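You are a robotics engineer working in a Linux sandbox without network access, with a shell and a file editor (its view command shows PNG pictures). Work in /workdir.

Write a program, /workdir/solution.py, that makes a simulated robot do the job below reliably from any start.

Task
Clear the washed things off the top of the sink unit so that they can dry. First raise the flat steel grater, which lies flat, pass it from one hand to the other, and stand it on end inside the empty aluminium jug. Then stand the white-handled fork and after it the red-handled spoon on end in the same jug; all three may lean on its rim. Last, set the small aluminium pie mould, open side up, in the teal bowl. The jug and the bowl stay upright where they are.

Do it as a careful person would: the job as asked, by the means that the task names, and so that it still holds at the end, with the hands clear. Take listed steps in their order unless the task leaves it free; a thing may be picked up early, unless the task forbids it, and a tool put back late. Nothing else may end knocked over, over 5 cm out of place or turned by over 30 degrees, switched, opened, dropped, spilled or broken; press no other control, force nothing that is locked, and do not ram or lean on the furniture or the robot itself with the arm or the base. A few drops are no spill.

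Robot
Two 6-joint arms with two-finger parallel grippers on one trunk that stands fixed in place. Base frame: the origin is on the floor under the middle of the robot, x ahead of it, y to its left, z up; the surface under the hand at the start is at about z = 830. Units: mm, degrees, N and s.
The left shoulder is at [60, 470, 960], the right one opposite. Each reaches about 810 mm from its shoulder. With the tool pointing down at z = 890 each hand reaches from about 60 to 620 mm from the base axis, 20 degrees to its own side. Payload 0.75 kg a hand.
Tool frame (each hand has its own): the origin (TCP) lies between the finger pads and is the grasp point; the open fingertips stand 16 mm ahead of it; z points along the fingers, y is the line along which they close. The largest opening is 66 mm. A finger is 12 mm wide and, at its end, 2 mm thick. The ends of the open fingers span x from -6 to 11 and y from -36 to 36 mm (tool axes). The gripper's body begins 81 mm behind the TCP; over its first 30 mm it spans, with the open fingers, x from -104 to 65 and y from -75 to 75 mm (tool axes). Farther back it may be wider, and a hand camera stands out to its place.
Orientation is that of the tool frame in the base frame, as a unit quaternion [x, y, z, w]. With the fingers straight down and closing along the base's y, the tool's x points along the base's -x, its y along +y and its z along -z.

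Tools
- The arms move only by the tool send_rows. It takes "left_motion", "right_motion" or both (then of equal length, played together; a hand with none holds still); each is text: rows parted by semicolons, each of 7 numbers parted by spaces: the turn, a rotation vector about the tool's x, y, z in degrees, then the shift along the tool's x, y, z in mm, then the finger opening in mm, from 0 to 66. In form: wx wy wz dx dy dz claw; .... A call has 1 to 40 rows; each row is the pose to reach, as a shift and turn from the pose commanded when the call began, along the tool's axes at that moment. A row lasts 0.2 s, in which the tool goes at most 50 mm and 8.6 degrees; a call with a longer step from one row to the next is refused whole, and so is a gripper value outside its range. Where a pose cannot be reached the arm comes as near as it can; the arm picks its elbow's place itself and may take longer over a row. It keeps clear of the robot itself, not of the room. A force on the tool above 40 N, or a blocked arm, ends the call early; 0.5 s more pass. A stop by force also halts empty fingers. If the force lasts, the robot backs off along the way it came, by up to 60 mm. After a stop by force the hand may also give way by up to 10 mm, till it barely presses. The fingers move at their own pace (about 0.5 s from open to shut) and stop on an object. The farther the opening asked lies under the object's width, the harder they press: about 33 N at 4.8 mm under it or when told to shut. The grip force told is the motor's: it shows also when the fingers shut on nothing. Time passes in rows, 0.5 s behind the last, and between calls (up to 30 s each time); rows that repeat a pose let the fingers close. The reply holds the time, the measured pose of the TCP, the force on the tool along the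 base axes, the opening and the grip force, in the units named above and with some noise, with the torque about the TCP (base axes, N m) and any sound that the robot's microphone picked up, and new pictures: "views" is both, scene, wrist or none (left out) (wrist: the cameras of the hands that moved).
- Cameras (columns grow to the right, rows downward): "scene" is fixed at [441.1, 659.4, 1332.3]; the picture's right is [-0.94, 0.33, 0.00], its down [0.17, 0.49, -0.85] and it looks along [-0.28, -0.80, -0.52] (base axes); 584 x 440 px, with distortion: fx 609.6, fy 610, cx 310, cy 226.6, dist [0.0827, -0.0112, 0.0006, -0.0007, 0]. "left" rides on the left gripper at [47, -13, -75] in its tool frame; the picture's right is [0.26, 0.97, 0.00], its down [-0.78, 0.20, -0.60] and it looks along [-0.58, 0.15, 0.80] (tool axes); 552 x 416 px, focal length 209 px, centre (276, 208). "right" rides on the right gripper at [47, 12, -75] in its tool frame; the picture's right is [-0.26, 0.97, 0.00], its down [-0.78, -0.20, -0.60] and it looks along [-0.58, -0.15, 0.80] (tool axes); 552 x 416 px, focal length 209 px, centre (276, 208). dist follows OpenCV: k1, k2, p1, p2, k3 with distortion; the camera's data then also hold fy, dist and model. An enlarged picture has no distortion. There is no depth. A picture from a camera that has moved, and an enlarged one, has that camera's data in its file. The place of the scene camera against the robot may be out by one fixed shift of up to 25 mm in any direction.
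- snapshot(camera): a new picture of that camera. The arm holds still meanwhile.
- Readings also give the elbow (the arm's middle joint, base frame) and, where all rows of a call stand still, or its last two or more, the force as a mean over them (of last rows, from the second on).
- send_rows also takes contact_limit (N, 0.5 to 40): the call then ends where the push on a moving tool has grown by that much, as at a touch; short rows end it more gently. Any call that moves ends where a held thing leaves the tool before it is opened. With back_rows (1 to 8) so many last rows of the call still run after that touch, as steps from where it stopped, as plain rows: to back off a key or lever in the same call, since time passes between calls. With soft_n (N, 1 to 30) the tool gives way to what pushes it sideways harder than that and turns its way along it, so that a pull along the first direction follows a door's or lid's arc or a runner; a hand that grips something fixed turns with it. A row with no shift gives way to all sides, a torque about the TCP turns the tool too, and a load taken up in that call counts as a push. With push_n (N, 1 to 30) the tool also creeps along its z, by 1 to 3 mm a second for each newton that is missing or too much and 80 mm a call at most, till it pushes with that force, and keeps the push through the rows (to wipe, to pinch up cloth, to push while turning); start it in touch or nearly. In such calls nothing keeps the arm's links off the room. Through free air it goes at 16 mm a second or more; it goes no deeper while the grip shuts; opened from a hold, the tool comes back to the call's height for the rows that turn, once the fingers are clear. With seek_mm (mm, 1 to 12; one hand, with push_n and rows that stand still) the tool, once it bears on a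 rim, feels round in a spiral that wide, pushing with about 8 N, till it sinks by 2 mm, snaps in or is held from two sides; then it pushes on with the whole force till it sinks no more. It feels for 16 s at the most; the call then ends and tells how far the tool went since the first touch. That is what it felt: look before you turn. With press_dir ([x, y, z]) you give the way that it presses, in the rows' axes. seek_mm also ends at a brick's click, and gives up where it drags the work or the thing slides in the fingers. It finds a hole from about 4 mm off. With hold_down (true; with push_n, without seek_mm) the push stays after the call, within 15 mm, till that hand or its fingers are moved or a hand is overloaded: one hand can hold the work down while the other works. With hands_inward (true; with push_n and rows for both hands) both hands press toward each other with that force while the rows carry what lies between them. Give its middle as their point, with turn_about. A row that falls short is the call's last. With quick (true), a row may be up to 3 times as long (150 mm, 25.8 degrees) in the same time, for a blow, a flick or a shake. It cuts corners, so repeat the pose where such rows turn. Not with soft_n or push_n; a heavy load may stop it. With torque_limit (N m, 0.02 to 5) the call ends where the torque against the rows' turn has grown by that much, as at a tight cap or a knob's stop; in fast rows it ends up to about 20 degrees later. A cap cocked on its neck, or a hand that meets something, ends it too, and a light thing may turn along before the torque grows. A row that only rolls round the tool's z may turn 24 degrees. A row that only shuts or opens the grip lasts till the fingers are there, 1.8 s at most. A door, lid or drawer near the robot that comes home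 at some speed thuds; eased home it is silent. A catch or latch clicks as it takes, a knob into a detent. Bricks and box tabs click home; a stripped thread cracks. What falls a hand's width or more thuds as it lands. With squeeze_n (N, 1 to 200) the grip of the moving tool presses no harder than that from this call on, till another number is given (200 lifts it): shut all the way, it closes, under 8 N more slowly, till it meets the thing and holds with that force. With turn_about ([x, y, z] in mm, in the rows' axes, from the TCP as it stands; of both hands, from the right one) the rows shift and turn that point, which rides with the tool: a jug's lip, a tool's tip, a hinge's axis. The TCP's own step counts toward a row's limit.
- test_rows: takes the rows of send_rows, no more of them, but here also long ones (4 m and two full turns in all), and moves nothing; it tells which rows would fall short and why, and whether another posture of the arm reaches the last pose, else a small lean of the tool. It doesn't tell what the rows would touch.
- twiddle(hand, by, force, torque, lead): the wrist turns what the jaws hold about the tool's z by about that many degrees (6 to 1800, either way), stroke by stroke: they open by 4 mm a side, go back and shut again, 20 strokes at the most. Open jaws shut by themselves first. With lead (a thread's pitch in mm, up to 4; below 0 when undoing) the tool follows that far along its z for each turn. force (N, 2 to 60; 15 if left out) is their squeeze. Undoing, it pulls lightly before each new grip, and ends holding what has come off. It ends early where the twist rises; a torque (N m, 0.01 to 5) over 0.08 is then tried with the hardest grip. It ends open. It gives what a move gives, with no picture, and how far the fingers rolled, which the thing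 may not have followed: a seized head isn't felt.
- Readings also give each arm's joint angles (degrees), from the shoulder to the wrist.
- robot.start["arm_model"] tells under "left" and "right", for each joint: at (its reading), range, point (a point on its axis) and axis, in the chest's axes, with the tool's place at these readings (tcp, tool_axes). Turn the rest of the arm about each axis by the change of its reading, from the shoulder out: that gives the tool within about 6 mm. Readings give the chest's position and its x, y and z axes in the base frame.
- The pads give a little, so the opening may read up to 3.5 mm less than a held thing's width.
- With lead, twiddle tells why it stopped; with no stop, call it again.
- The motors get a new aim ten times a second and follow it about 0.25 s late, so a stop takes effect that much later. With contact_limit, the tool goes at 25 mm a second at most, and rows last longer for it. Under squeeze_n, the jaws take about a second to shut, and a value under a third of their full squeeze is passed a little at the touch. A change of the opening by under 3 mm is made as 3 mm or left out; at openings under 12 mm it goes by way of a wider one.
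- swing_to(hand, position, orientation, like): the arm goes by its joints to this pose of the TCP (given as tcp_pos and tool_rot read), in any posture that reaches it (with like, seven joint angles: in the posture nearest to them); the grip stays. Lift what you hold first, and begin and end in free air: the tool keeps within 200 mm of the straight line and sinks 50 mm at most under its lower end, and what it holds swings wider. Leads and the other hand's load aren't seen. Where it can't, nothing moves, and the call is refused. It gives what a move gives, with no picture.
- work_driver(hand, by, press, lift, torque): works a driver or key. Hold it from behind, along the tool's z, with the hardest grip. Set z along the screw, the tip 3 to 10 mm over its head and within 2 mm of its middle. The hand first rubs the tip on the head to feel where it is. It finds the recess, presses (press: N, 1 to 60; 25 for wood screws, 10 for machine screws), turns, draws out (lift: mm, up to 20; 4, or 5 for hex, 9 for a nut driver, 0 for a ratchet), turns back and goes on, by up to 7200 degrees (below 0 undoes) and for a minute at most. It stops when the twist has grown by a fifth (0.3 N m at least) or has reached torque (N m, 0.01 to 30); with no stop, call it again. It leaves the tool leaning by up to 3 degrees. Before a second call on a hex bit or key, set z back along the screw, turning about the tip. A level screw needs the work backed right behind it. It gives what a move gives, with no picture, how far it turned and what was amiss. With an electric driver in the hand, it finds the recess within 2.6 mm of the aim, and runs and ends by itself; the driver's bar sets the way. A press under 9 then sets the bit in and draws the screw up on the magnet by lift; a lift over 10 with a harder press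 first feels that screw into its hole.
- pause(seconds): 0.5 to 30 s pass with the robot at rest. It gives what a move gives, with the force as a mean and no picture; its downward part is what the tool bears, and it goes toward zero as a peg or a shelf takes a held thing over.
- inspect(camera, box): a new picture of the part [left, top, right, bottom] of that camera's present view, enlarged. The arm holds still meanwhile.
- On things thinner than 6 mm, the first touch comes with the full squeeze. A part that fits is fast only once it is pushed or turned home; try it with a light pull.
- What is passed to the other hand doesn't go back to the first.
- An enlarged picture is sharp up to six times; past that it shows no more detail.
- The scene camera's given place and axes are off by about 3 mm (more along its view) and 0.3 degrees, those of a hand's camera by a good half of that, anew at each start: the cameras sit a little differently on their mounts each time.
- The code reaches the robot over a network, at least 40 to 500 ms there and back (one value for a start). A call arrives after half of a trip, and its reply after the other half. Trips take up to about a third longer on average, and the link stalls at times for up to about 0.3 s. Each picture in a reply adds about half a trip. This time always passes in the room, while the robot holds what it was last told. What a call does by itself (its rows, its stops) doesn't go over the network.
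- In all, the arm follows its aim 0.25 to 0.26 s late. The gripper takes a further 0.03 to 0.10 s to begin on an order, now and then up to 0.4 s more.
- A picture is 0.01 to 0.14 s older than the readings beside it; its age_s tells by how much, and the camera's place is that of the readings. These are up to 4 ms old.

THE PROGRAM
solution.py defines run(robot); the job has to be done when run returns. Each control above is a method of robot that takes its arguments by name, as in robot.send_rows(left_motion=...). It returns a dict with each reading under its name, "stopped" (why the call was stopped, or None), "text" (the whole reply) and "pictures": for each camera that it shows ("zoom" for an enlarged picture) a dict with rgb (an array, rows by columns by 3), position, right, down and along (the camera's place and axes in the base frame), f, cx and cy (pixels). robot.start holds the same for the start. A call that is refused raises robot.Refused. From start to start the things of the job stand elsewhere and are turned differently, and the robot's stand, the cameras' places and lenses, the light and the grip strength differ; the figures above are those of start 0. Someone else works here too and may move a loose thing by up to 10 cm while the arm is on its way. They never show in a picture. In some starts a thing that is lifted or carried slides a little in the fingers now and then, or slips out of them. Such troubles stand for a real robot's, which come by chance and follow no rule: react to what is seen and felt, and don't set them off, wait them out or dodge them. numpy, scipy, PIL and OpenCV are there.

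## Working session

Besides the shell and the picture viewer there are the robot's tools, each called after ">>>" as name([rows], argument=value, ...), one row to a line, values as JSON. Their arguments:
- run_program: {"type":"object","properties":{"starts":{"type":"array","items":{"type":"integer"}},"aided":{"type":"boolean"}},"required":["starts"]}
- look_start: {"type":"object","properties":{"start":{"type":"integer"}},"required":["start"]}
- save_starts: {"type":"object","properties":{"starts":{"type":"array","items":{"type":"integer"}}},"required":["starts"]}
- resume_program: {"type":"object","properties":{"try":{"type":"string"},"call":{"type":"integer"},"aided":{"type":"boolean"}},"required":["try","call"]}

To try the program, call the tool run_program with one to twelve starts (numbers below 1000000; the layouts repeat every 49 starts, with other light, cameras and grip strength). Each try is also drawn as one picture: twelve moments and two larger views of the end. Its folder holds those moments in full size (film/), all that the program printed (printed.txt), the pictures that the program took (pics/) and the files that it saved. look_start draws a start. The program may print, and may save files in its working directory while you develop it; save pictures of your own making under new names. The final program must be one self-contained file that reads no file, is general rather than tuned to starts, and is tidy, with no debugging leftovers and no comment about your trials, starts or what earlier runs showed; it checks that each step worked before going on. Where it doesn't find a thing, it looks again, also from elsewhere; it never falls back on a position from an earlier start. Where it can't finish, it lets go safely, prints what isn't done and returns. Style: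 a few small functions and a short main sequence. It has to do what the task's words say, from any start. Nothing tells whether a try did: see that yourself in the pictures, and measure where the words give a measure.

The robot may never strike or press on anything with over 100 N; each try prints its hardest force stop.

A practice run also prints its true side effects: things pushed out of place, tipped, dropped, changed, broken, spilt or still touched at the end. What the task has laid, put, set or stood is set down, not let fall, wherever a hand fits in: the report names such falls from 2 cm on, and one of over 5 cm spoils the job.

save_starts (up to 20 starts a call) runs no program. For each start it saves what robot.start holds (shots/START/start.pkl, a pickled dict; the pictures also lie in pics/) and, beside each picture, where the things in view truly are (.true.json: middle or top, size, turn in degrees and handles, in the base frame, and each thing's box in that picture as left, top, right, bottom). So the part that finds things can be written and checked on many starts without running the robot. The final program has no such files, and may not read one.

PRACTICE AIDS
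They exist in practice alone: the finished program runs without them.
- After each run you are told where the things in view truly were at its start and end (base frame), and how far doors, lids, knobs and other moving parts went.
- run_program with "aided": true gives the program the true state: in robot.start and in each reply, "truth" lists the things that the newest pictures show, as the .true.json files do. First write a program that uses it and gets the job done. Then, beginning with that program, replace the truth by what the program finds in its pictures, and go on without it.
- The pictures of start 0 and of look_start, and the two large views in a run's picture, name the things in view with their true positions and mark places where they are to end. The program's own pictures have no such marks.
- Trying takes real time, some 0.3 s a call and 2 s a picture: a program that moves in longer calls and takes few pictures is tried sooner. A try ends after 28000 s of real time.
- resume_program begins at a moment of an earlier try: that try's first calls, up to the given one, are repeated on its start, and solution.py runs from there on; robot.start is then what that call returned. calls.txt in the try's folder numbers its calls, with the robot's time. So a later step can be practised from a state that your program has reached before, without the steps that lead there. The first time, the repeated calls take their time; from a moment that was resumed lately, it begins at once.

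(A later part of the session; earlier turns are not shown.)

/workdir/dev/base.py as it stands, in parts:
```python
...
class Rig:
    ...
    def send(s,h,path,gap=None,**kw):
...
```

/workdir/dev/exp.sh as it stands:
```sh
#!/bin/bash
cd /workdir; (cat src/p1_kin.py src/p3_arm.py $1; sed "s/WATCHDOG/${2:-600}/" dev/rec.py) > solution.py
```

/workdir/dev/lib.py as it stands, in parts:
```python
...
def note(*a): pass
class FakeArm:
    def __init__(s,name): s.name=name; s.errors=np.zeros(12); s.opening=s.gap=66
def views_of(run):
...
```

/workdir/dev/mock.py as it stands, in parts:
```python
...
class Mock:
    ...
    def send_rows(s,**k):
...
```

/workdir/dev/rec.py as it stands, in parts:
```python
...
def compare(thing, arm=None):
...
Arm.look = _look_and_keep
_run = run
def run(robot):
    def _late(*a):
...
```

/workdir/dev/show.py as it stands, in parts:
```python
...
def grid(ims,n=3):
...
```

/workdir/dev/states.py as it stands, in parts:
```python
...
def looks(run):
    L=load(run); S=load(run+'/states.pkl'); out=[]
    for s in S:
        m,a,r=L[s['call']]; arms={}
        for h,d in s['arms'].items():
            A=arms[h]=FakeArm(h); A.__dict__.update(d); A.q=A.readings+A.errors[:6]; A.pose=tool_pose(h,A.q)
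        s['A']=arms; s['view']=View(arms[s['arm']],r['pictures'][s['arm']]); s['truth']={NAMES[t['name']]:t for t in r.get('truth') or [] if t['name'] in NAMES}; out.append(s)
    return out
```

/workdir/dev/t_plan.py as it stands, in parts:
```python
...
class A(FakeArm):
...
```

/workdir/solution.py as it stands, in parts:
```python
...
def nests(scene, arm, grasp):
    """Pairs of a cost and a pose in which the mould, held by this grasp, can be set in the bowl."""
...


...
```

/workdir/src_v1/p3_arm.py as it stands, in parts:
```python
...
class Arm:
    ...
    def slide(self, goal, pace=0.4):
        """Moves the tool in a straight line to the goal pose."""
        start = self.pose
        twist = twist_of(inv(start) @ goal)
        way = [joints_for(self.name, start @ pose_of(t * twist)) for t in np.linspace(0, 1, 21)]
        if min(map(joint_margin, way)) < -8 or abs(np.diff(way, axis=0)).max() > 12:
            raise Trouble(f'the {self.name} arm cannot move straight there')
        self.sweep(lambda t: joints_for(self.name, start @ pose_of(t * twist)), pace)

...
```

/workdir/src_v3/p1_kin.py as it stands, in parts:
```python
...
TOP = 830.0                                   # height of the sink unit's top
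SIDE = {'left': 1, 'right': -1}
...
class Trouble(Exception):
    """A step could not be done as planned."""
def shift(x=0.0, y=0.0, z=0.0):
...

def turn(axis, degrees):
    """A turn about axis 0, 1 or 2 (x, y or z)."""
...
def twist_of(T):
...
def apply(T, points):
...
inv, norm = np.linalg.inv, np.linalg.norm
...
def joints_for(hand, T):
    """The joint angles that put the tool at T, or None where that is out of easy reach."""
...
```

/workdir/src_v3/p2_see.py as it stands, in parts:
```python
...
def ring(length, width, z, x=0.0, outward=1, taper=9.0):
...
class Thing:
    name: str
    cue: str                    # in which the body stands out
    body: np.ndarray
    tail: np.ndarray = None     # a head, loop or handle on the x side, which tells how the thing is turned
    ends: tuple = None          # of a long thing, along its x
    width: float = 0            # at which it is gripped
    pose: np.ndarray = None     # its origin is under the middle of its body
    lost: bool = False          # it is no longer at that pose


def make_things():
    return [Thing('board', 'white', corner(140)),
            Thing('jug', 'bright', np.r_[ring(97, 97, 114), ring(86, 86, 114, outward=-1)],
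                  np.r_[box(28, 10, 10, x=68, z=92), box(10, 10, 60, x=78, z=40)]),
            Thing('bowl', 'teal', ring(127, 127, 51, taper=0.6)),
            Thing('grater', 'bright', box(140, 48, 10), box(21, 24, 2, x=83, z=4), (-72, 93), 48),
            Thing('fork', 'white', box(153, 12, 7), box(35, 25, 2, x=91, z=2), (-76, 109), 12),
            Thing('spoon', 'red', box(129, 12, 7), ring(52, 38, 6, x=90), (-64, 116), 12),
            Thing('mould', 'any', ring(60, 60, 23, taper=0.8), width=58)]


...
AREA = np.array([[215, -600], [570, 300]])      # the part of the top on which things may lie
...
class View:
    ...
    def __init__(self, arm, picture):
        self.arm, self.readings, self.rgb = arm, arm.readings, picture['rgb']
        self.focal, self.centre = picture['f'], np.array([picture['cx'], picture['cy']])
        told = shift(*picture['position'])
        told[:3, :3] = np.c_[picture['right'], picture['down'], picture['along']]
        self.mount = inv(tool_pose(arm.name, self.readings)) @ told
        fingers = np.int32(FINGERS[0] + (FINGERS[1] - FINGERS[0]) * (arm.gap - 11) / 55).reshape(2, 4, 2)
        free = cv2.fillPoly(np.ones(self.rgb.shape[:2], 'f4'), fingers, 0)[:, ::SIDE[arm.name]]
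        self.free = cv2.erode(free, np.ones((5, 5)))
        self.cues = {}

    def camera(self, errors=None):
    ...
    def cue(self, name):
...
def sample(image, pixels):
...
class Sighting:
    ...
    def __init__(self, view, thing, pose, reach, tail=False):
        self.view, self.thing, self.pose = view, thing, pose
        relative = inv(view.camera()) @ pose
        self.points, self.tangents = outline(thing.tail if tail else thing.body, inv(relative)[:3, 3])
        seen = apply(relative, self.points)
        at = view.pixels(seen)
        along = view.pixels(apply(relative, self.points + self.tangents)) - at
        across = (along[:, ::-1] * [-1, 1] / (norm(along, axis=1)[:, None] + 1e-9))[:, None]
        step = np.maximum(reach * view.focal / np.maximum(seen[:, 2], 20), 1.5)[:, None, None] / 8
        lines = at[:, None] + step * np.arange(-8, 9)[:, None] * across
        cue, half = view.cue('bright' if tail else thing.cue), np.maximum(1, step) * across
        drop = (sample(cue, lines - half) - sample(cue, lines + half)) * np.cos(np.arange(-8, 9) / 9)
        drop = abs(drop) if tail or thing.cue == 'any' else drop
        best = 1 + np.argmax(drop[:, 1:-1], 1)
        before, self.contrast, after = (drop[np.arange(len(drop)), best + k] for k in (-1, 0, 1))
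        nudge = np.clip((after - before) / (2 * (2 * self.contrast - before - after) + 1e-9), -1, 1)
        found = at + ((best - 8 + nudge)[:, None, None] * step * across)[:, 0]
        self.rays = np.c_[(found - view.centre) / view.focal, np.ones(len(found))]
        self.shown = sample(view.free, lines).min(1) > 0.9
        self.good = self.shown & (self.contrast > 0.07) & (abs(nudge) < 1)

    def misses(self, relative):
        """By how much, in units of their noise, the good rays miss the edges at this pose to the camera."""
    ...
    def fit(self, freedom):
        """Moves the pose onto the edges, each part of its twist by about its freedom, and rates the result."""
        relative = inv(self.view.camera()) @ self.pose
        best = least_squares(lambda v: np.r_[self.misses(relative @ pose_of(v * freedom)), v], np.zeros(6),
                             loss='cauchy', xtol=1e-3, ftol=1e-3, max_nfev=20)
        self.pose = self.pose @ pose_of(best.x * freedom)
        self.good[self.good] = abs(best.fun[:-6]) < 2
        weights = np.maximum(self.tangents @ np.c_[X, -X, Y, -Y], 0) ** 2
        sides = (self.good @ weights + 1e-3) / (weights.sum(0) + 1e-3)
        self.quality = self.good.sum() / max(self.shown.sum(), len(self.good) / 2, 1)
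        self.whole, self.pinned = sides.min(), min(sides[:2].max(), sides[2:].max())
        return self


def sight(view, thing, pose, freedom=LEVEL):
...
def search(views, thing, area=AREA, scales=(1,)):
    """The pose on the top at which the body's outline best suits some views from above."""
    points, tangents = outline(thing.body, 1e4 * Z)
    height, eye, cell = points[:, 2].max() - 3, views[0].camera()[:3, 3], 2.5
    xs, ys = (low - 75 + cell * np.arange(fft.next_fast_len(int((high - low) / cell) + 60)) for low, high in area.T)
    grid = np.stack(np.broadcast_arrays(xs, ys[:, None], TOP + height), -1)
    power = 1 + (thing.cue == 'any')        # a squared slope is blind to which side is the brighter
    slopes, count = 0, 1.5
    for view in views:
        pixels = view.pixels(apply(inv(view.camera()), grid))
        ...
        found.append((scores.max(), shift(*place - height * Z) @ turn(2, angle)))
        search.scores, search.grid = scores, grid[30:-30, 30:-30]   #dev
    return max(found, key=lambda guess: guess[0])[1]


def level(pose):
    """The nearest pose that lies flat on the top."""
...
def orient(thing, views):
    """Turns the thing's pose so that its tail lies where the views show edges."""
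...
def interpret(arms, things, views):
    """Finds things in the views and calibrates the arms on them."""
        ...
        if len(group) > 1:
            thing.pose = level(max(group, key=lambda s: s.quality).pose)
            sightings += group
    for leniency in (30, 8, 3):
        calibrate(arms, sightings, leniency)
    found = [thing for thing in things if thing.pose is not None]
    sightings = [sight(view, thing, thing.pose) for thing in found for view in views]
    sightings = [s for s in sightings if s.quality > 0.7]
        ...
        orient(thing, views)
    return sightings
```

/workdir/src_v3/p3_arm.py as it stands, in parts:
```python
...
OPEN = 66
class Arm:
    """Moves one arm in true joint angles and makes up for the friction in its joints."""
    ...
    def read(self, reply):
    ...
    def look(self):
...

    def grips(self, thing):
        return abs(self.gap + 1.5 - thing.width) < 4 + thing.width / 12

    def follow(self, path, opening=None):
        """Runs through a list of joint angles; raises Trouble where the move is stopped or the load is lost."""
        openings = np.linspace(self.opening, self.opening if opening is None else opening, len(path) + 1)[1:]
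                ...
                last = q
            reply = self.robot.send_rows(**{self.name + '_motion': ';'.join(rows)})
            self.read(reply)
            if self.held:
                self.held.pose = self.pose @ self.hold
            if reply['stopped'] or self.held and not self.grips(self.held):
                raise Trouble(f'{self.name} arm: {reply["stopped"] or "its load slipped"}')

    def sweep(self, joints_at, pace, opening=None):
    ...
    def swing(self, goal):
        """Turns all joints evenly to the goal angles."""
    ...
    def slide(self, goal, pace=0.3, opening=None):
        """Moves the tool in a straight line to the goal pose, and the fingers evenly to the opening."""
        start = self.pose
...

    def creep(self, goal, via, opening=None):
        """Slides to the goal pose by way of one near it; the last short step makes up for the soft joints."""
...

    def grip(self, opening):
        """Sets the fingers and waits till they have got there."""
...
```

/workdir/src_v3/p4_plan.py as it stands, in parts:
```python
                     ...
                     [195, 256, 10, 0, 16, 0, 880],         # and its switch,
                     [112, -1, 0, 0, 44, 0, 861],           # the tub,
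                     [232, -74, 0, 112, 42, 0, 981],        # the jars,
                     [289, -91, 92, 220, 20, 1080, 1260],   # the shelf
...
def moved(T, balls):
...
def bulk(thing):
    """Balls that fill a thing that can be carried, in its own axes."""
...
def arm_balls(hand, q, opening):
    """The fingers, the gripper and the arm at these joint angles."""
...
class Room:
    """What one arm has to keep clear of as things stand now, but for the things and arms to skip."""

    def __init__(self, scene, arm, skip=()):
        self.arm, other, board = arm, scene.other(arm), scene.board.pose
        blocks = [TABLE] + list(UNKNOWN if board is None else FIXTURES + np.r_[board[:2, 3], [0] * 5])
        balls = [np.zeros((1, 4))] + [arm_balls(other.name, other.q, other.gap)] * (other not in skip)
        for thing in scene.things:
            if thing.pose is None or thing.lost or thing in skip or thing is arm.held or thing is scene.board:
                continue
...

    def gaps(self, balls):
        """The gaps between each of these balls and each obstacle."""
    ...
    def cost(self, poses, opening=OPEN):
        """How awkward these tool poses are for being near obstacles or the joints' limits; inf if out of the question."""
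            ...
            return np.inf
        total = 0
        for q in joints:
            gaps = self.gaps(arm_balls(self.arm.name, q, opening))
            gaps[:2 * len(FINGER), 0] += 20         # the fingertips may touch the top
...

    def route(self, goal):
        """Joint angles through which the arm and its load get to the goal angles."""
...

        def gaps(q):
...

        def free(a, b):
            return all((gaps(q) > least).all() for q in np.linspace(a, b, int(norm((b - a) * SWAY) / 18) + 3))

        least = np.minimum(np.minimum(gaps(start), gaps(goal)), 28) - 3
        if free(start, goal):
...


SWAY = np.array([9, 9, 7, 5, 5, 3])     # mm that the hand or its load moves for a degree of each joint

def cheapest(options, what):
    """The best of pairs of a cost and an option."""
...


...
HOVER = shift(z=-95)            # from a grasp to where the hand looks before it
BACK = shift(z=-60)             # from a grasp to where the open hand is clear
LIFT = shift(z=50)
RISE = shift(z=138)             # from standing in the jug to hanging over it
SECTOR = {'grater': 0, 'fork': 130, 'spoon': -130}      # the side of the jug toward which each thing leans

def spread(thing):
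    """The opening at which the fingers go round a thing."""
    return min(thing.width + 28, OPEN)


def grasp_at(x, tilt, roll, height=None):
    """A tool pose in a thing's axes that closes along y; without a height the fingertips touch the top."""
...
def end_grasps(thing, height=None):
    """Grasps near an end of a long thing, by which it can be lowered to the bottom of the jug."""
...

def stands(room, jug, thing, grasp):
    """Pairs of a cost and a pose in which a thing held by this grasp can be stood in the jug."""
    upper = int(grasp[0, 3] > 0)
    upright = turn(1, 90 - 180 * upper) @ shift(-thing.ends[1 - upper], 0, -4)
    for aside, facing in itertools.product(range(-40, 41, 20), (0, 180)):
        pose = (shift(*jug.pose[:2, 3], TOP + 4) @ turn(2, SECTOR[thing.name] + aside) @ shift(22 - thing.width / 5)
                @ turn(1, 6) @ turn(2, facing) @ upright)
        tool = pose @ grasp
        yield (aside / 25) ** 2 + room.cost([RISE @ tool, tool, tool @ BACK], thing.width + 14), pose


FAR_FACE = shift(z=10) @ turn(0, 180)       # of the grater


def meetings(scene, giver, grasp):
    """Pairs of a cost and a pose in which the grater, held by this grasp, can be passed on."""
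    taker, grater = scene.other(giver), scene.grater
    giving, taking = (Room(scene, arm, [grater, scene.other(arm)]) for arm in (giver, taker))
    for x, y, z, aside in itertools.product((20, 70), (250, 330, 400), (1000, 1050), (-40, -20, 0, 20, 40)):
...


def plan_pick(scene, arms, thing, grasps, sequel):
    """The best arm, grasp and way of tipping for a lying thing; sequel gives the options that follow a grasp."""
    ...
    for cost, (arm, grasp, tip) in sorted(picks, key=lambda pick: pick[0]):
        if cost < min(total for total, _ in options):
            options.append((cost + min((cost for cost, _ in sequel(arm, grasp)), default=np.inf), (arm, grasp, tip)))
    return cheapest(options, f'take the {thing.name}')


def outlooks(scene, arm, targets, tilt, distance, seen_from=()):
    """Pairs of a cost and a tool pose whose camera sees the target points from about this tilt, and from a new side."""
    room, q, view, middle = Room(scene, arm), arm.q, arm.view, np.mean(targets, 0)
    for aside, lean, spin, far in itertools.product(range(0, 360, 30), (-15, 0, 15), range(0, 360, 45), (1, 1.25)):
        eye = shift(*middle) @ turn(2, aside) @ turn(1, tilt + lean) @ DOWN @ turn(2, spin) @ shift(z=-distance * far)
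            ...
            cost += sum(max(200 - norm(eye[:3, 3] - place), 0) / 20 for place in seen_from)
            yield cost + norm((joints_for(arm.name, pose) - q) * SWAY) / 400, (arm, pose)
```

View /workdir/v/m.png

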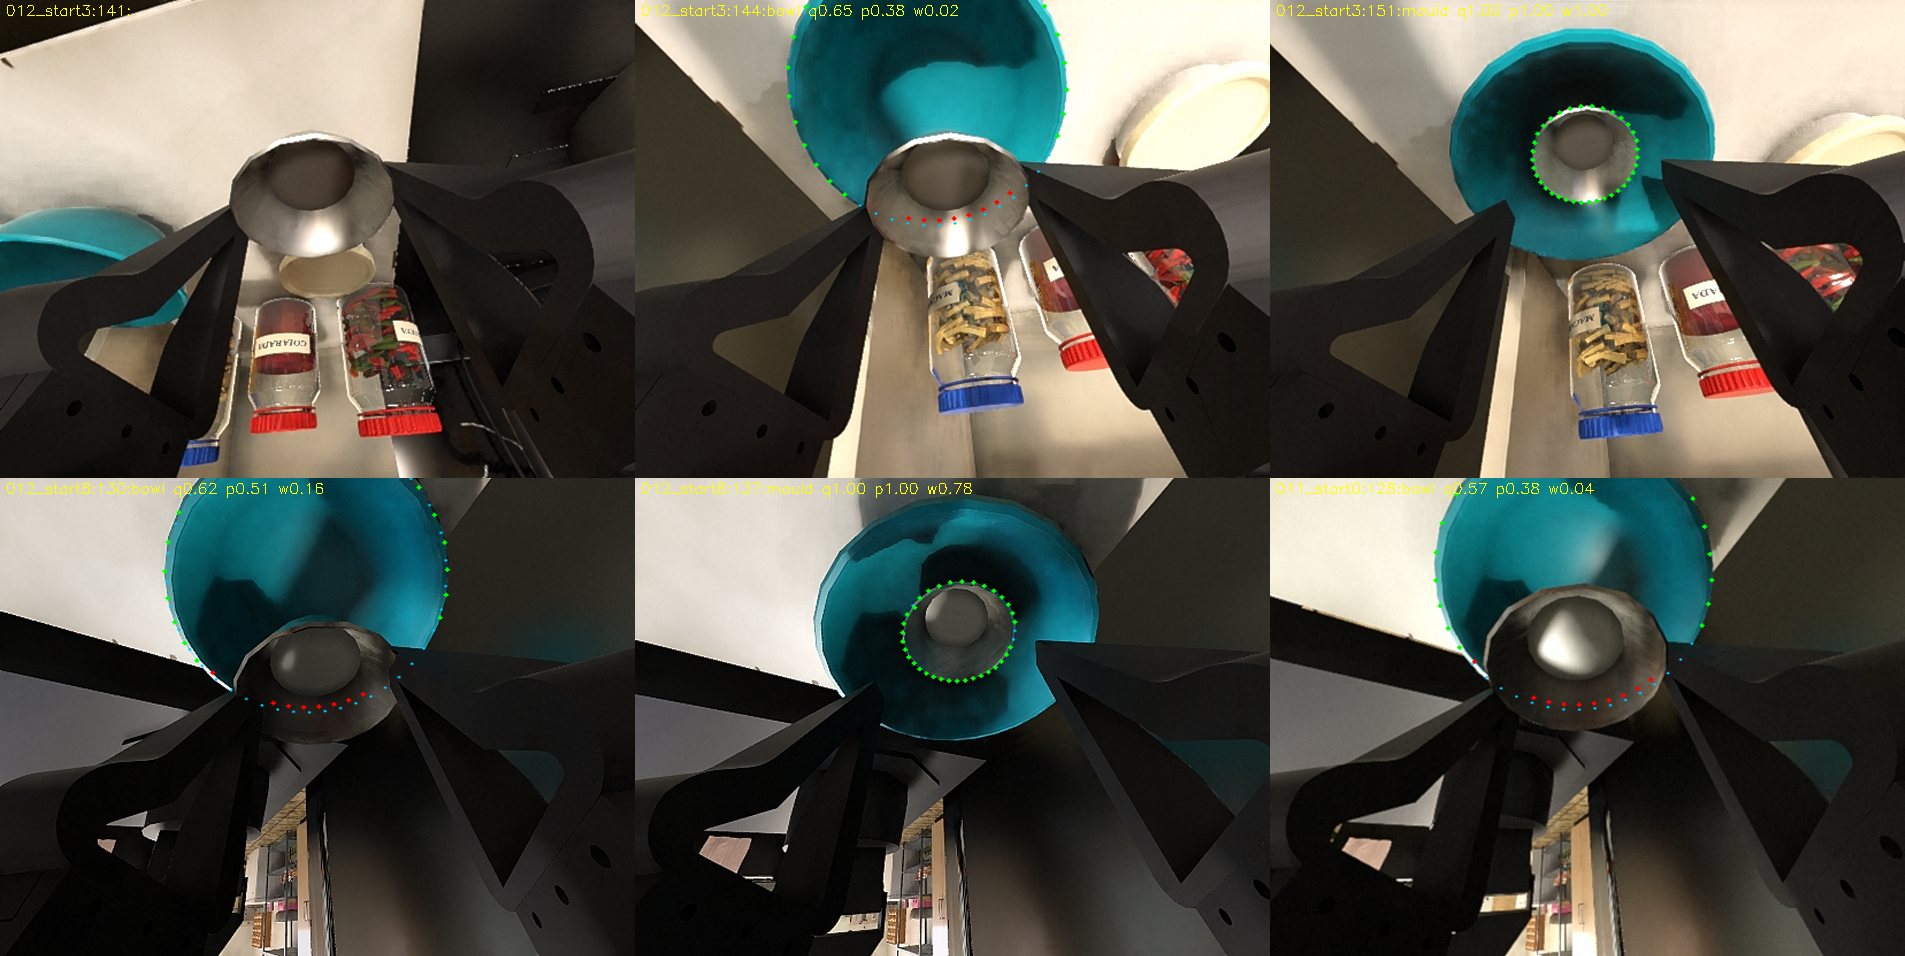

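```bash
cd /workdir; python3 - <<'EOF'
import re
def sub(path, old, new, n=1):
    s=open(path).read(); assert s.count(old)>=1, (path, old); assert n!=1 or s.count(old)==1, (path, old, s.count(old))
    open(path,'w').write(s.replace(old,new))
p='src/p2_see.py'
sub(p,"    lost: bool = False          # it is no longer at that pose","    lost: bool = True           # it has to be looked for")
sub(p,"ring(52, 38, 6, x=90), (-64, 116), 12)","ring(44, 37, 6, x=85), (-65, 107), 12)")
sub(p,"""        self.free = cv2.erode(free, np.ones((5, 5)))
        self.cues = {}
""","""        self.free, self.cues = cv2.erode(free, np.ones((5, 5))), {}
        for ball in moved(inv(self.mount) @ arm.hold, bulk(arm.held)) if arm.held else ():
            cv2.circle(self.free, np.int32(self.pixels(ball[:3])).tolist(), int(self.focal * ball[3] / norm(ball[:3])), 0, -1)
""")
sub(p,"""        self.good = self.shown & (self.contrast > 0.07) & (abs(nudge) < 1)
""","""        self.good = self.shown & (self.contrast > 0.07) & (abs(nudge) < 1)
        self.glare = (sample(view.cue('white'), lines[:, -1]) > 0.75) & (thing.cue != 'any')
""")
sub(p,"""        self.quality = self.good.sum() / max(self.shown.sum(), len(self.good) / 2, 1)
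""","""        self.quality = self.good.sum() / max(np.sum(self.good | self.shown & ~self.glare), len(self.good) / 2, 1)
""")
sub(p,"            thing.pose = level(max(group, key=lambda s: s.quality).pose)\n","            thing.pose, thing.lost = level(max(group, key=lambda s: s.quality).pose), False\n")
sub(p,"    found = [thing for thing in things if thing.pose is not None]\n","    found = [thing for thing in things if not thing.lost]\n")
sub(p,"        search.scores, search.grid = scores, grid[30:-30, 30:-30]   #dev\n","")
sub(p,"    return sightings\n","    return sightings   #dev\n")

p='src/p3_arm.py'
sub(p,"""    def grips(self, thing):
        return abs(self.gap + 1.5 - thing.width) < 4 + thing.width / 12

""","""    def send(self, rows):
        \"\"\"Raises Trouble where the rows are refused or stopped, or the load is lost.\"\"\"
        try:
            reply = self.robot.send_rows(**{self.name + '_motion': ';'.join(rows)})
        except self.robot.Refused as refusal:
            raise Trouble(f'the {self.name} arm refused a move: {refusal}') from None
        self.read(reply)
        thing = self.held
        if thing:
            thing.pose = self.pose @ self.hold
        if reply['stopped']:
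            self.lag = np.zeros(6)
        if thing and self.gap < 3:
            self.held, thing.pose, thing.lost = None, level(thing.pose), True
            raise Trouble(f'the {thing.name} slipped out of the {self.name} hand')
        if reply['stopped']:
            raise Trouble(f'the {self.name} arm was {reply["stopped"]}')

""")
sub(p,'''        """Runs through a list of joint angles; raises Trouble where the move is stopped or the load is lost."""''','''        """Runs through a list of joint angles, and brings the fingers evenly to the opening."""''')
sub(p,"""            reply = self.robot.send_rows(**{self.name + '_motion': ';'.join(rows)})
            self.read(reply)
            if self.held:
                self.held.pose = self.pose @ self.hold
            if reply['stopped'] or self.held and not self.grips(self.held):
                raise Trouble(f'{self.name} arm: {reply["stopped"] or "its load slipped"}')
""","""            self.send(rows)
""")
sub(p,'''        """Moves the tool in a straight line to the goal pose, and the fingers evenly to the opening."""''','''        """Moves the tool in a straight line to the goal pose."""''')
s=open(p).read(); a=s.index("    def creep("); b=s.index("    def grip(")
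s=s[:a]+'''    def lower(self, goal):
        """Feels its way down to about the goal pose, till the load stands on something."""
        self.slide(shift(z=22) @ goal, 0.4)
        note('via', (self.pose - shift(z=22) @ goal)[:3, 3])  #dev
        for height in (14, 8, 2, -4, -10):
            self.slide(shift(z=height) @ goal)
            short = (self.pose - goal)[2, 3] - height
            note('step', height, (self.pose - shift(z=height) @ goal)[:3, 3])  #dev
            if short > 3:
                break
        self.slide(shift(z=max(short - 1, 0)) @ self.pose)      # takes the push off
        if height + short > 25:
            raise Trouble(f'the {self.held.name} caught on something')

'''+s[b:]
open(p,'w').write(s)

p='src/p4_plan.py'
sub(p,"""                     [112, -1, 0, 0, 44, 0, 861],           # the tub,
""","""                     [-79, 0, 9, 900, 0, 0, 837],           # the top's raised front edge,
                     [112, -1, 0, 0, 44, 0, 861],           # the tub,
""")
sub(p,"""    def __init__(self, scene, arm, skip=()):
        self.arm, other, board = arm, scene.other(arm), scene.board.pose
""","""    def __init__(self, scene, arm, skip=(), other_goes=()):
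        self.arm, self.mishaps, other, board = arm, scene.mishaps, scene.other(arm), scene.board.pose
""")
sub(p,"""        for thing in scene.things:
            if thing.pose is None or thing.lost or thing in skip""","""        balls += [arm_balls(other.name, joints_for(other.name, pose), OPEN) for pose in other_goes]
        for thing in scene.things:
            if thing.pose is None or thing in skip""")
sub(p,"""        total = 0
        for q in joints:
""","""        total = sum(4 * np.exp(-norm((pose - mishap) * [1, 1, 1, 0.03])) for pose in poses for mishap in self.mishaps)
        for q in joints:
""")
sub(p,"    return min(thing.width + 28, OPEN)","    return min(thing.width + 18, OPEN)")
sub(p,"""        pose = (shift(*jug.pose[:2, 3], TOP + 4) @ turn(2, SECTOR[thing.name] + aside) @ shift(22 - thing.width / 5)
                @ turn(1, 6) @ turn(2, facing) @ upright)
        tool = pose @ grasp
        yield (aside / 25) ** 2 + room.cost([RISE @ tool, tool, tool @ BACK], thing.width + 14), pose
""","""        side = shift(*jug.pose[:2, 3], TOP + 4) @ turn(2, SECTOR[thing.name] + aside)
        standing = side @ shift(20 - thing.width / 4) @ turn(1, 10) @ turn(2, facing) @ upright
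        tool, hanging = standing @ grasp, shift(*138 * Z - 8 * side[:3, 0]) @ standing @ grasp
        crowding = (min(room.gaps(moved(standing, bulk(thing)))[:, len(room.blocks):].min(), 0) / 6) ** 2
        yield (aside / 25) ** 2 + crowding + room.cost([hanging, tool, tool @ BACK], thing.width + 14), (hanging, tool)
""")
sub(p,'''def stands(room, jug, thing, grasp):
    """Pairs of a cost and a pose in which a thing held by this grasp can be stood in the jug."""
    upper = int(grasp[0, 3] > 0)
''','''def stands(scene, arm, thing, grasp):
    """Pairs of a cost and the tool's poses over and in the jug, for a long thing held by this grasp."""
    room, jug, upper = Room(scene, arm, [thing, scene.other(arm)]), scene.jug, int(grasp[0, 3] > 0)
''')
sub(p,"RISE = shift(z=138)             # from standing in the jug to hanging over it\n","")
sub(p,'''FAR_FACE = shift(z=10)''','''def nests(scene, arm, mould, grasp):
    """Pairs of a cost and the tool's poses over and in the bowl, for the mould held by this grasp."""
    room = Room(scene, arm, [mould, scene.bowl, scene.other(arm)])
    for angle in range(0, 360, 20):
        tool = shift(*scene.bowl.pose[:2, 3], TOP + 4) @ turn(2, angle) @ grasp
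        yield room.cost([shift(z=70) @ tool, tool, tool @ BACK]), (shift(z=70) @ tool, tool)


def rests(scene, arm, thing, grasp):
    """Pairs of a cost and the tool's poses over and on a free part of the top, for a thing held by this grasp."""
    room, face = Room(scene, arm), FAR_FACE if grasp[2, 2] > 0 else np.eye(4)
    for x, y, angle in itertools.product((30, 80), range(-100, 451, 50), range(0, 360, 45)):
        pose = shift(*scene.board.pose[:2, 3] + [x, y], TOP) @ turn(2, angle) @ face
        if room.gaps(moved(pose, bulk(thing)))[:, 1:].min() > 5:
            yield room.cost([LIFT @ pose @ grasp, pose @ grasp], spread(thing)), (LIFT @ pose @ grasp, pose @ grasp)


FAR_FACE = shift(z=10)''')
sub(p,"def meetings(scene, giver, grasp):","def meetings(scene, giver, grater, grasp):")
sub(p,"    taker, grater = scene.other(giver), scene.grater\n","    taker = scene.other(giver)\n")
sub(p,"""min((cost for cost, _ in sequel(arm, grasp)), default=np.inf), (arm, grasp, tip)))""","""least(sequel(scene, arm, thing, grasp)), (arm, grasp, tip)))""")
sub(p,"        if cost < min(total for total, _ in options):\n","        if cost < least(options):\n")
sub(p,'''def cheapest(options, what):''','''def least(options):
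    return min((cost for cost, _ in options), default=np.inf)


def cheapest(options, what):''')
sub(p,"(gaps(q) > least).all()","(gaps(q) > margins).all()")
sub(p,"        least = np.minimum(np.minimum(gaps(start)","        margins = np.minimum(np.minimum(gaps(start)")
sub(p,"def outlooks(scene, arm, targets, tilt, distance, seen_from=()):","def outlooks(room, targets, tilt, distance, seen_from=()):")
sub(p,"    room, q, view, middle = Room(scene, arm), arm.q, arm.view, np.mean(targets, 0)\n","    arm, view, middle = room.arm, room.arm.view, np.mean(targets, 0)\n")
sub(p,"norm((joints_for(arm.name, pose) - q) * SWAY)","norm((joints_for(arm.name, pose) - arm.q) * SWAY)")
EOF
cat > src/p5_task.py <<'EOF'


# ---------------------------------------------------------------- looking

PARK = np.array([20.0, -25, 105, 0, 100, 20])
SURVEY = {'left': [(81, 20, 64, -44, 100, -123), (63, 19, 58, -25, 99, -65), (66, 31, 31, 5, 96, 65),
                   (46, 26, 48, 40, 84, 112), (58, 30, 36, -4, 81, 149)],
          'right': [(83, -2, 106, -52, 73, -123), (50, 12, 67, -40, 108, -71), (53, 22, 55, 24, 95, 112),
                    (33, -6, 109, 45, 39, 127), (26, -19, 107, 25, 61, 115)]}


class Scene:
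    """The two arms and what is known of the things."""

    def __init__(self, robot):
        self.arms, self.things = [Arm(robot, name) for name in SIDE], make_things()
        self.board, self.jug, self.bowl, self.grater, self.fork, self.spoon, self.mould = self.things
        self.mishaps = []       # the tool poses at which something went wrong
        self.passed = False     # the grater has gone from the left hand to the right

    def other(self, arm):
        return self.arms[arm is self.arms[0]]

    def holder(self, thing):
        return next((arm for arm in self.arms if arm.held is thing), None)

    def travel(self, arm, goal):
        if abs(arm.q - goal).max() > 4:
            for q in Room(self, arm).route(goal):
                arm.swing(q)

    def reach(self, arm, pose):
        self.travel(arm, joints_for(arm.name, pose))


def survey(scene):
    """Finds the things and calibrates the arms."""
    views = []
    for arm in scene.arms:
        scene.travel(arm, PARK)
    for arm in scene.arms:
        for q in SURVEY[arm.name]:
            arm.swing(np.array(q))
            views.append(arm.look())
        arm.swing(PARK)
    interpret(scene.arms, scene.things[:-1], views)
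    scene.mould.pose, scene.mould.lost = search(views, scene.mould), False
    note('errors', scene.arms[0].errors, scene.arms[1].errors)   #dev
    for thing in scene.things: compare(thing)   #dev
    for thing in scene.things:
        find(scene, thing)


def confirm(view, thing, slack=0):
    """Makes sure that the view shows a thing at its pose, and corrects that where it is off by more than the slack."""
    seen = sight(view, thing, thing.pose)
    note('confirm', thing.name, seen.quality * 10, seen.pinned * 10, (seen.pose - thing.pose)[:3, 3])  #dev
    compare(thing)  #dev
    thing.lost = seen.quality < 0.5 or seen.pinned < 0.3
    if thing.lost:
        raise Trouble(f'the {thing.name} is not where it should be')
    offset = (seen.pose - thing.pose)[:2, 3]
    if norm(offset) > slack:
        thing.pose = level(seen.pose) if thing.ends else shift(*offset) @ thing.pose


def find(scene, thing):
    """Looks for a lost thing from above, round its last place and then all over the top, till two views agree."""
    if not thing.lost:
        return
    views, areas = [], [np.array([[AREA[0, 0], y - 200], [AREA[1, 0], y + 200]]) for y in (-400, -150, 100)]
    if thing.pose is not None:
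        areas = [np.clip(thing.pose[:2, 3] + [[-150], [150]], *AREA)] * 2 + areas
    for area in np.repeat(areas, 2, 0):
        targets = np.r_[area.mean(0), TOP] + 130 * np.array([X, -X, Y, -Y, 0 * X])
        eyes = [view.camera()[:3, 3] for view in views]
        rooms = [Room(scene, arm) for arm in scene.arms if arm.held in (None, scene.mould)]
        arm, pose = cheapest([way for room in rooms for way in outlooks(room, targets, 15, 260, eyes)], 'look round')
        scene.reach(arm, pose)
        views.append(arm.look())
        guess = search(views, thing, area)
        seen = [sight(view, thing, guess) for view in views]
        note('find', thing.name, guess[:2, 3], *[np.array([s.quality, s.whole]) * 10 for s in seen])  #dev
        seen = [s for s in seen if s.quality > 0.65 and s.pinned > 0.4]
        if len(seen) > 1 and max(s.whole for s in seen) > 0.4:
            thing.pose, thing.lost = level(max(seen, key=lambda s: s.quality + s.whole).pose), False
            orient(thing, views)
            compare(thing)  #dev
            return
    raise Trouble(f'the {thing.name} is nowhere to be seen')


def mouth(view, jug):
    """What a view shows inside the jug's rim."""
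    spots = [[x, y, 114] for x, y in itertools.product(range(-40, 41, 2), repeat=2) if np.hypot(x, y) < 41]
    pixels = view.pixels(apply(inv(view.camera()) @ jug.pose, spots))
    return np.array([sample(view.cue(name), pixels) for name in ('bright', 'red')])


# ---------------------------------------------------------------- handling

def close_on(arm, thing, grasp):
    arm.grip(0)
    note('gap', thing.name, arm.gap)  #dev
    if abs(arm.gap + 1.5 - thing.width) > 4.5 + thing.width / 12:
        raise Trouble(f'the {arm.name} hand missed the {thing.name}')
    arm.held, arm.hold = thing, inv(grasp)


def release(arm):
    """Lets go and draws the hand back."""
    arm.held = None
    arm.grip(min(max(arm.gap + 15, 26), OPEN))
    arm.slide(arm.pose @ BACK)
    arm.grip(OPEN)


def pick(scene, thing, arms, grasps, sequel):
    """Takes a lying thing with one of the arms and lifts it; returns that arm."""
    find(scene, thing)
    thing.lost = True       # till the hand sees it from close by
    for arm in scene.arms:
        if len(arms) > 1 or arm not in arms:
            scene.travel(arm, PARK)
    arm, grasp, tip = plan_pick(scene, arms, thing, grasps, sequel)
    note('pick', arm.name, twist_of(grasp), twist_of(tip))  #dev
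    scene.reach(arm, thing.pose @ tip @ grasp @ HOVER)
    confirm(arm.look(), thing)
    beside = np.eye(4) if thing.ends else shift(*grasp[:2, 0] * np.copysign(22, grasp[2, 0] + 1e-6))
    arm.slide(thing.pose @ beside @ tip @ grasp @ shift(z=-28), 0.4, min(spread(thing) + 10, OPEN))
    confirm(arm.look(), thing)
    goal = thing.pose @ tip @ grasp
    if thing.ends:
        sink = (spread(thing) - thing.width) / 2 * abs(tip[2, 1])       # as leaning fingers close
        touch = shift(z=sink - 2.5) @ goal
        arm.slide(touch, 0.2, spread(thing))
        note('touch', (arm.pose - touch)[:3, 3])  #dev
        arm.slide(shift(z=max((arm.pose - touch)[2, 3], 0) - sink) @ arm.pose, opening=thing.width + 3)
    else:       # the mould's rim fits the fingers more easily from the side
        arm.slide(thing.pose @ beside @ grasp, 0.2)
        arm.slide(goal, 0.2)
    close_on(arm, thing, grasp)
    arm.slide(LIFT @ goal)
    peek(arm); compare(thing, arm)  #dev
    return arm


def pass_on(scene, giver):
    """Passes the grater to the other hand."""
    taker, grater = scene.other(giver), scene.grater
    scene.reach(giver, cheapest(meetings(scene, giver, grater, inv(giver.hold)), 'pass the grater') @ inv(giver.hold))
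    room = Room(scene, taker, [grater])
    grasp = cheapest([(room.cost([grater.pose @ grasp @ HOVER, grater.pose @ grasp])
                       + least(stands(scene, taker, grater, grasp)), grasp)
                      for grasp in FAR_FACE @ end_grasps(grater, 5)], 'take the grater over')
    scene.reach(taker, grater.pose @ grasp @ HOVER)
    peek(taker); compare(grater, giver)  #dev
    taker.slide(grater.pose @ grasp @ shift(z=-28), 0.4)
    taker.slide(grater.pose @ grasp, 0.2)
    close_on(taker, grater, grasp)
    scene.passed = True
    release(giver)
    peek(taker); compare(grater, taker)  #dev


def set_down(arm, over, goal):
    """Lowers the load from one pose to the other and lets it go; where it catches, it is lifted again."""
    try:
        arm.lower(goal)
    except Trouble:
        arm.slide(over)
        raise
    peek(arm); compare(arm.held, arm)  #dev
    release(arm)


def stand(scene, arm):
    """Stands the thing that the arm holds in the jug, while the other hand's camera watches."""
    thing, watcher, jug = arm.held, scene.other(arm), scene.jug
    find(scene, jug)
    scene.travel(watcher, PARK)
    over, goal = cheapest(stands(scene, arm, thing, inv(arm.hold)), f'stand the {thing.name} in the jug')
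    scene.reach(arm, over)
    targets = np.r_[apply(jug.pose, jug.body[:36:9, 0]), moved(thing.pose, bulk(thing))[::6, :3]]
    scene.reach(*cheapest(outlooks(Room(scene, watcher, other_goes=[goal, goal @ BACK]), targets, 50, 210), 'watch'))
    before, place = watcher.look(), jug.pose
    compare(thing, arm)  #dev
    confirm(before, jug, slack=6)
    set_down(arm, over, shift(*(jug.pose - place)[:2, 3]) @ goal)
    watcher.look()  #dev
    scene.travel(arm, PARK)
    after = watcher.look()
    change = np.mean(abs(mouth(after, jug) - mouth(before, jug)).max(0) > 0.25)
    note('change', thing.name, change * 100); compare(thing); compare(jug)  #dev
    if change < 0.02:
        thing.pose, thing.lost = level(thing.pose), True
        raise Trouble(f'the {thing.name} does not show in the jug')


# ---------------------------------------------------------------- the job

def stand_grater(scene, grater):
    left, right = scene.arms
    if scene.passed and not right.held:
        scene.passed = False        # should the right hand not get it back, it is raised and passed anew
        scene.passed = bool(pick(scene, grater, [right], end_grasps(grater), stands))
    if not scene.holder(grater):
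        grasps = [grasp_at(*how) for how in itertools.product((-48, -35, -15, 5), (-15, 0, 10, 20, 30), (0, 180))]
        pick(scene, grater, [left], grasps, meetings)
    if left.held:
        pass_on(scene, left)
    stand(scene, right)


def stand_utensil(scene, thing):
    stand(scene, scene.holder(thing) or pick(scene, thing, scene.arms, end_grasps(thing), stands))


def nest_mould(scene, mould):
    find(scene, scene.bowl)
    find(scene, mould)
    if not scene.holder(mould) and norm((mould.pose - scene.bowl.pose)[:2, 3]) < 30:
        return
    grasps = [turn(2, angle) @ grasp_at(0, tilt, 0, 26) for angle in range(0, 360, 20) for tilt in (-15, 0, 15)]
    arm = scene.holder(mould) or pick(scene, mould, scene.arms[1:], grasps, nests)
    over, goal = cheapest(nests(scene, arm, mould, inv(arm.hold)), 'set the mould in the bowl')
    scene.reach(arm, over)
    place = scene.bowl.pose
    confirm(arm.look(), scene.bowl)
    set_down(arm, over, shift(*(scene.bowl.pose - place)[:2, 3]) @ goal)
    mould.pose = shift(z=4) @ scene.bowl.pose
    confirm(arm.look(), mould)


def clear_hands(scene):
    for arm in scene.arms:
        if arm.held:
            over, goal = cheapest(rests(scene, arm, arm.held, inv(arm.hold)), f'put the {arm.held.name} down')
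            scene.reach(arm, over)
            set_down(arm, over, goal)
        scene.travel(arm, PARK)


def attempt(scene, step, *things):
    """Tries a step till it works, each time with the empty hands open and off the top; tells whether it did."""
    for _ in range(6):
        try:
            for arm in scene.arms:
                if not arm.held and arm.pose[2, 3] < TOP + 40:
                    release(arm)
                elif not arm.held and arm.opening < OPEN:
                    arm.grip(OPEN)
            step(scene, *things)
            return True
        except Trouble as trouble:
            print(f'Trouble: {trouble}')
            note('TROUBLE', trouble); peek(scene.arms[0]); peek(scene.arms[1]); [compare(t) for t in scene.things[1:]]  #dev
            scene.mishaps += [arm.pose for arm in scene.arms]
    return False


def run(robot):
    scene = Scene(robot)
    steps = [(stand_grater, scene.grater), (stand_utensil, scene.fork), (stand_utensil, scene.spoon),
             (nest_mould, scene.mould)]
    if attempt(scene, survey):
        while steps and attempt(scene, *steps[0]):
            steps.pop(0)
    attempt(scene, clear_hands)
    print('Not put away: ' + ', '.join(thing.name for _, thing in steps) if steps else 'All put away.')
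EOF
python3 - <<'EOF'
s=open('/workdir/dev/rec.py').read()
s=s.replace("_run = run\n","def peek(arm):\n    keep = arm.view; arm.look(); arm.view = keep\n_run = run\n")
open('/workdir/dev/rec.py','w').write(s)
s=open('/workdir/dev/build.sh').read().replace('1200','3000'); open('/workdir/dev/build.sh','w').write(s)
s=open('/workdir/dev/lib.py').read().replace("s.opening=s.gap=66","s.opening=s.gap=66; s.held=None"); open('/workdir/dev/lib.py','w').write(s)
s=open('/workdir/dev/states.py').read().replace("A.q=A.readings","A.held={t.name:t for t in make_things()}.get(A.held); A.q=A.readings"); open('/workdir/dev/states.py','w').write(s)
EOF
cat dev/t_plan.py dev/t_survey.py dev/t_slip.py
```

```text
import sys; sys.path.insert(0,'/workdir/dev')
from lib import *
import time,types
from layouts import layout
import lib
PARK=np.array([20.,-25,105,0,100,20])
class A(FakeArm):
    def __init__(s,n): super().__init__(n); s.q=PARK.copy(); s.gap=66; s.held=s.hold=None
class S:
    def __init__(s,L):
        s.arms=[A('left'),A('right')]; s.things=make_things(); L['board']=np.array([L['grater'][0]-120,L['grater'][1]-339,0])
        for t in s.things: t.pose=true_pose(L,t.name); setattr(s,t.name,t)
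    def other(s,a): return s.arms[a is s.arms[0]]
last=[0]
def nt(*a):
    if a[0]=='cheapest': last[0]=a[2]
lib.note=nt
def desc(g,tip=np.eye(4)): return f'x{g[0,3]:.0f} t{np.degrees(np.arcsin(-g[0,2])):.0f} r{int(g[1,1]*g[2,2]>0)} l{np.degrees(np.arcsin(tip[2,1])):.0f}'
def mingap(sc,arm,pose,op,skip):
    g=Room(sc,arm,skip).gaps(arm_balls(arm.name,joints_for(arm.name,pose),op)); g[:18,0]+=30; return g.min()
def one(n,L):
    sc=S(L); out=f'{n}:'; t0=time.time()
    seq=lambda th:(lambda arm,g:stands(Room(sc,arm,[th,sc.other(arm)]),sc.jug,th,g))
    try:
        G=[grasp_at(*how) for how in itertools.product((-48,-35,-15,5), (-15,0,10,20,30), (0, 180))]
        arm,g,tip=plan_pick(sc,sc.arms[:1],sc.grater,G,lambda arm,g:meetings(sc,arm,g)); out+=f' G {desc(g,tip)} c{last[0]:.0f} gap{mingap(sc,arm,sc.grater.pose@tip@g,66,[sc.grater]):.0f}'
        P=cheapest(meetings(sc,arm,g),'meet'); sc.grater.pose=P; arm.q=joints_for('left',P@g); arm.gap=48; tk=sc.arms[1]
        room=Room(sc,tk,[sc.grater])
        g2=cheapest([(room.cost([P@g@HOVER,P@g])+min(c for c,_ in seq(sc.grater)(tk,g)),g) for g in FAR_FACE@end_grasps(sc.grater,5)],'take'); out+=f' take {desc(inv(FAR_FACE)@g2)} c{last[0]:.0f} gap{mingap(sc,tk,P@g2,66,[sc.grater]):.0f}'; arm.q=PARK
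        P=cheapest(stands(Room(sc,tk,[sc.grater]),sc.jug,sc.grater,g2),'stand'); out+=f' gap{mingap(sc,tk,P@g2,62,[sc.grater]):.0f}'; sc.grater.pose=P
    except Trouble as e: out+=f' !!{e}'; sc.grater.pose=None; sc.arms[0].q=PARK
    for th in (sc.fork,sc.spoon):
        try:
            arm,g,tip=plan_pick(sc,sc.arms,th,end_grasps(th),seq(th)); out+=f' | {th.name[0].upper()} {arm.name[0]} {desc(g,tip)} c{last[0]:.0f} gap{mingap(sc,arm,th.pose@tip@g,40,[th]):.0f}'
            P=cheapest(stands(Room(sc,arm,[th]),sc.jug,th,g),'stand'); out+=f',{mingap(sc,arm,P@g,26,[th]):.0f}'; th.pose=P
        except Trouble as e: out+=f' !!{e}'; th.pose=None
    print(out,f'{time.time()-t0:.0f}s',flush=True)
if __name__=='__main__':
    for n in range(int(sys.argv[1]),int(sys.argv[2])):
        L=layout(n)
        if 'jug' not in L: L['jug']={5:np.array([336,-106,16.]),9:np.array([378,-88,-131.])}[n]
        if len(L)<6: print(n,'missing',L.keys()); continue
        one(n,L)
import sys; sys.path.insert(0,'/workdir/dev')
from lib import *
import time
for run in sys.argv[1:]:
    arms,V,L=views_of(run); t0=time.time(); things=make_things()[:-1]; S=interpret(list(arms.values()),things,V); out=''
    L['board']=np.array([L['grater'][0]-120,L['grater'][1]-339,0])
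    for th in things:
        if th.pose is None: out+=f' {th.name} NONE'; continue
        T=true_pose(L,th.name); D=inv(T)@th.pose; e=(th.pose-T)[:2,3]
        out+=f' {th.name[:2]}{sum(s.thing is th for s in S)} {e[0]:4.1f},{e[1]:4.1f}'+(f',{twist_of(D)[2]:4.0f}' if th.name!='bowl' else '')
    print(run[5:],f'{time.time()-t0:.0f}s',out,flush=True)
    pickle.dump({h:a.errors for h,a in arms.items()},open(run+'/cal2.pkl','wb'))
    pickle.dump({t.name:t.pose for t in things},open(run+'/poses2.pkl','wb'))
import sys; sys.path.insert(0,'/workdir/dev')
from states import *
from scipy.spatial.transform import Rotation as R
MID={'grater':(11.3,5),'fork':(16.25,3.5),'spoon':(21.25,3.5),'mould':(0,11.5)}
for run in sys.argv[1:]:
    out=[]
    for s in looks(run):
        for h,A in s['A'].items():
            if A.held and A.held in s['truth']:
                t=s['truth'][A.held]; P=A.pose@A.hold; c=apply(P,[MID[A.held][0],0,MID[A.held][1]])
                e=P[:3,:3].T@(np.array(t['centre'])-c)
                tilt=np.degrees(np.arccos(abs(P[2,0]))) if A.held=='grater' else np.degrees(np.arccos(P[2,2]))
                out.append(f"{A.held[0]}{h[0]}{s['call']}:{e.round().astype(int).tolist()} {t['tilt']-tilt:+.0f}°".replace(' ',''))
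    print(run[-11:],' '.join(out))
```

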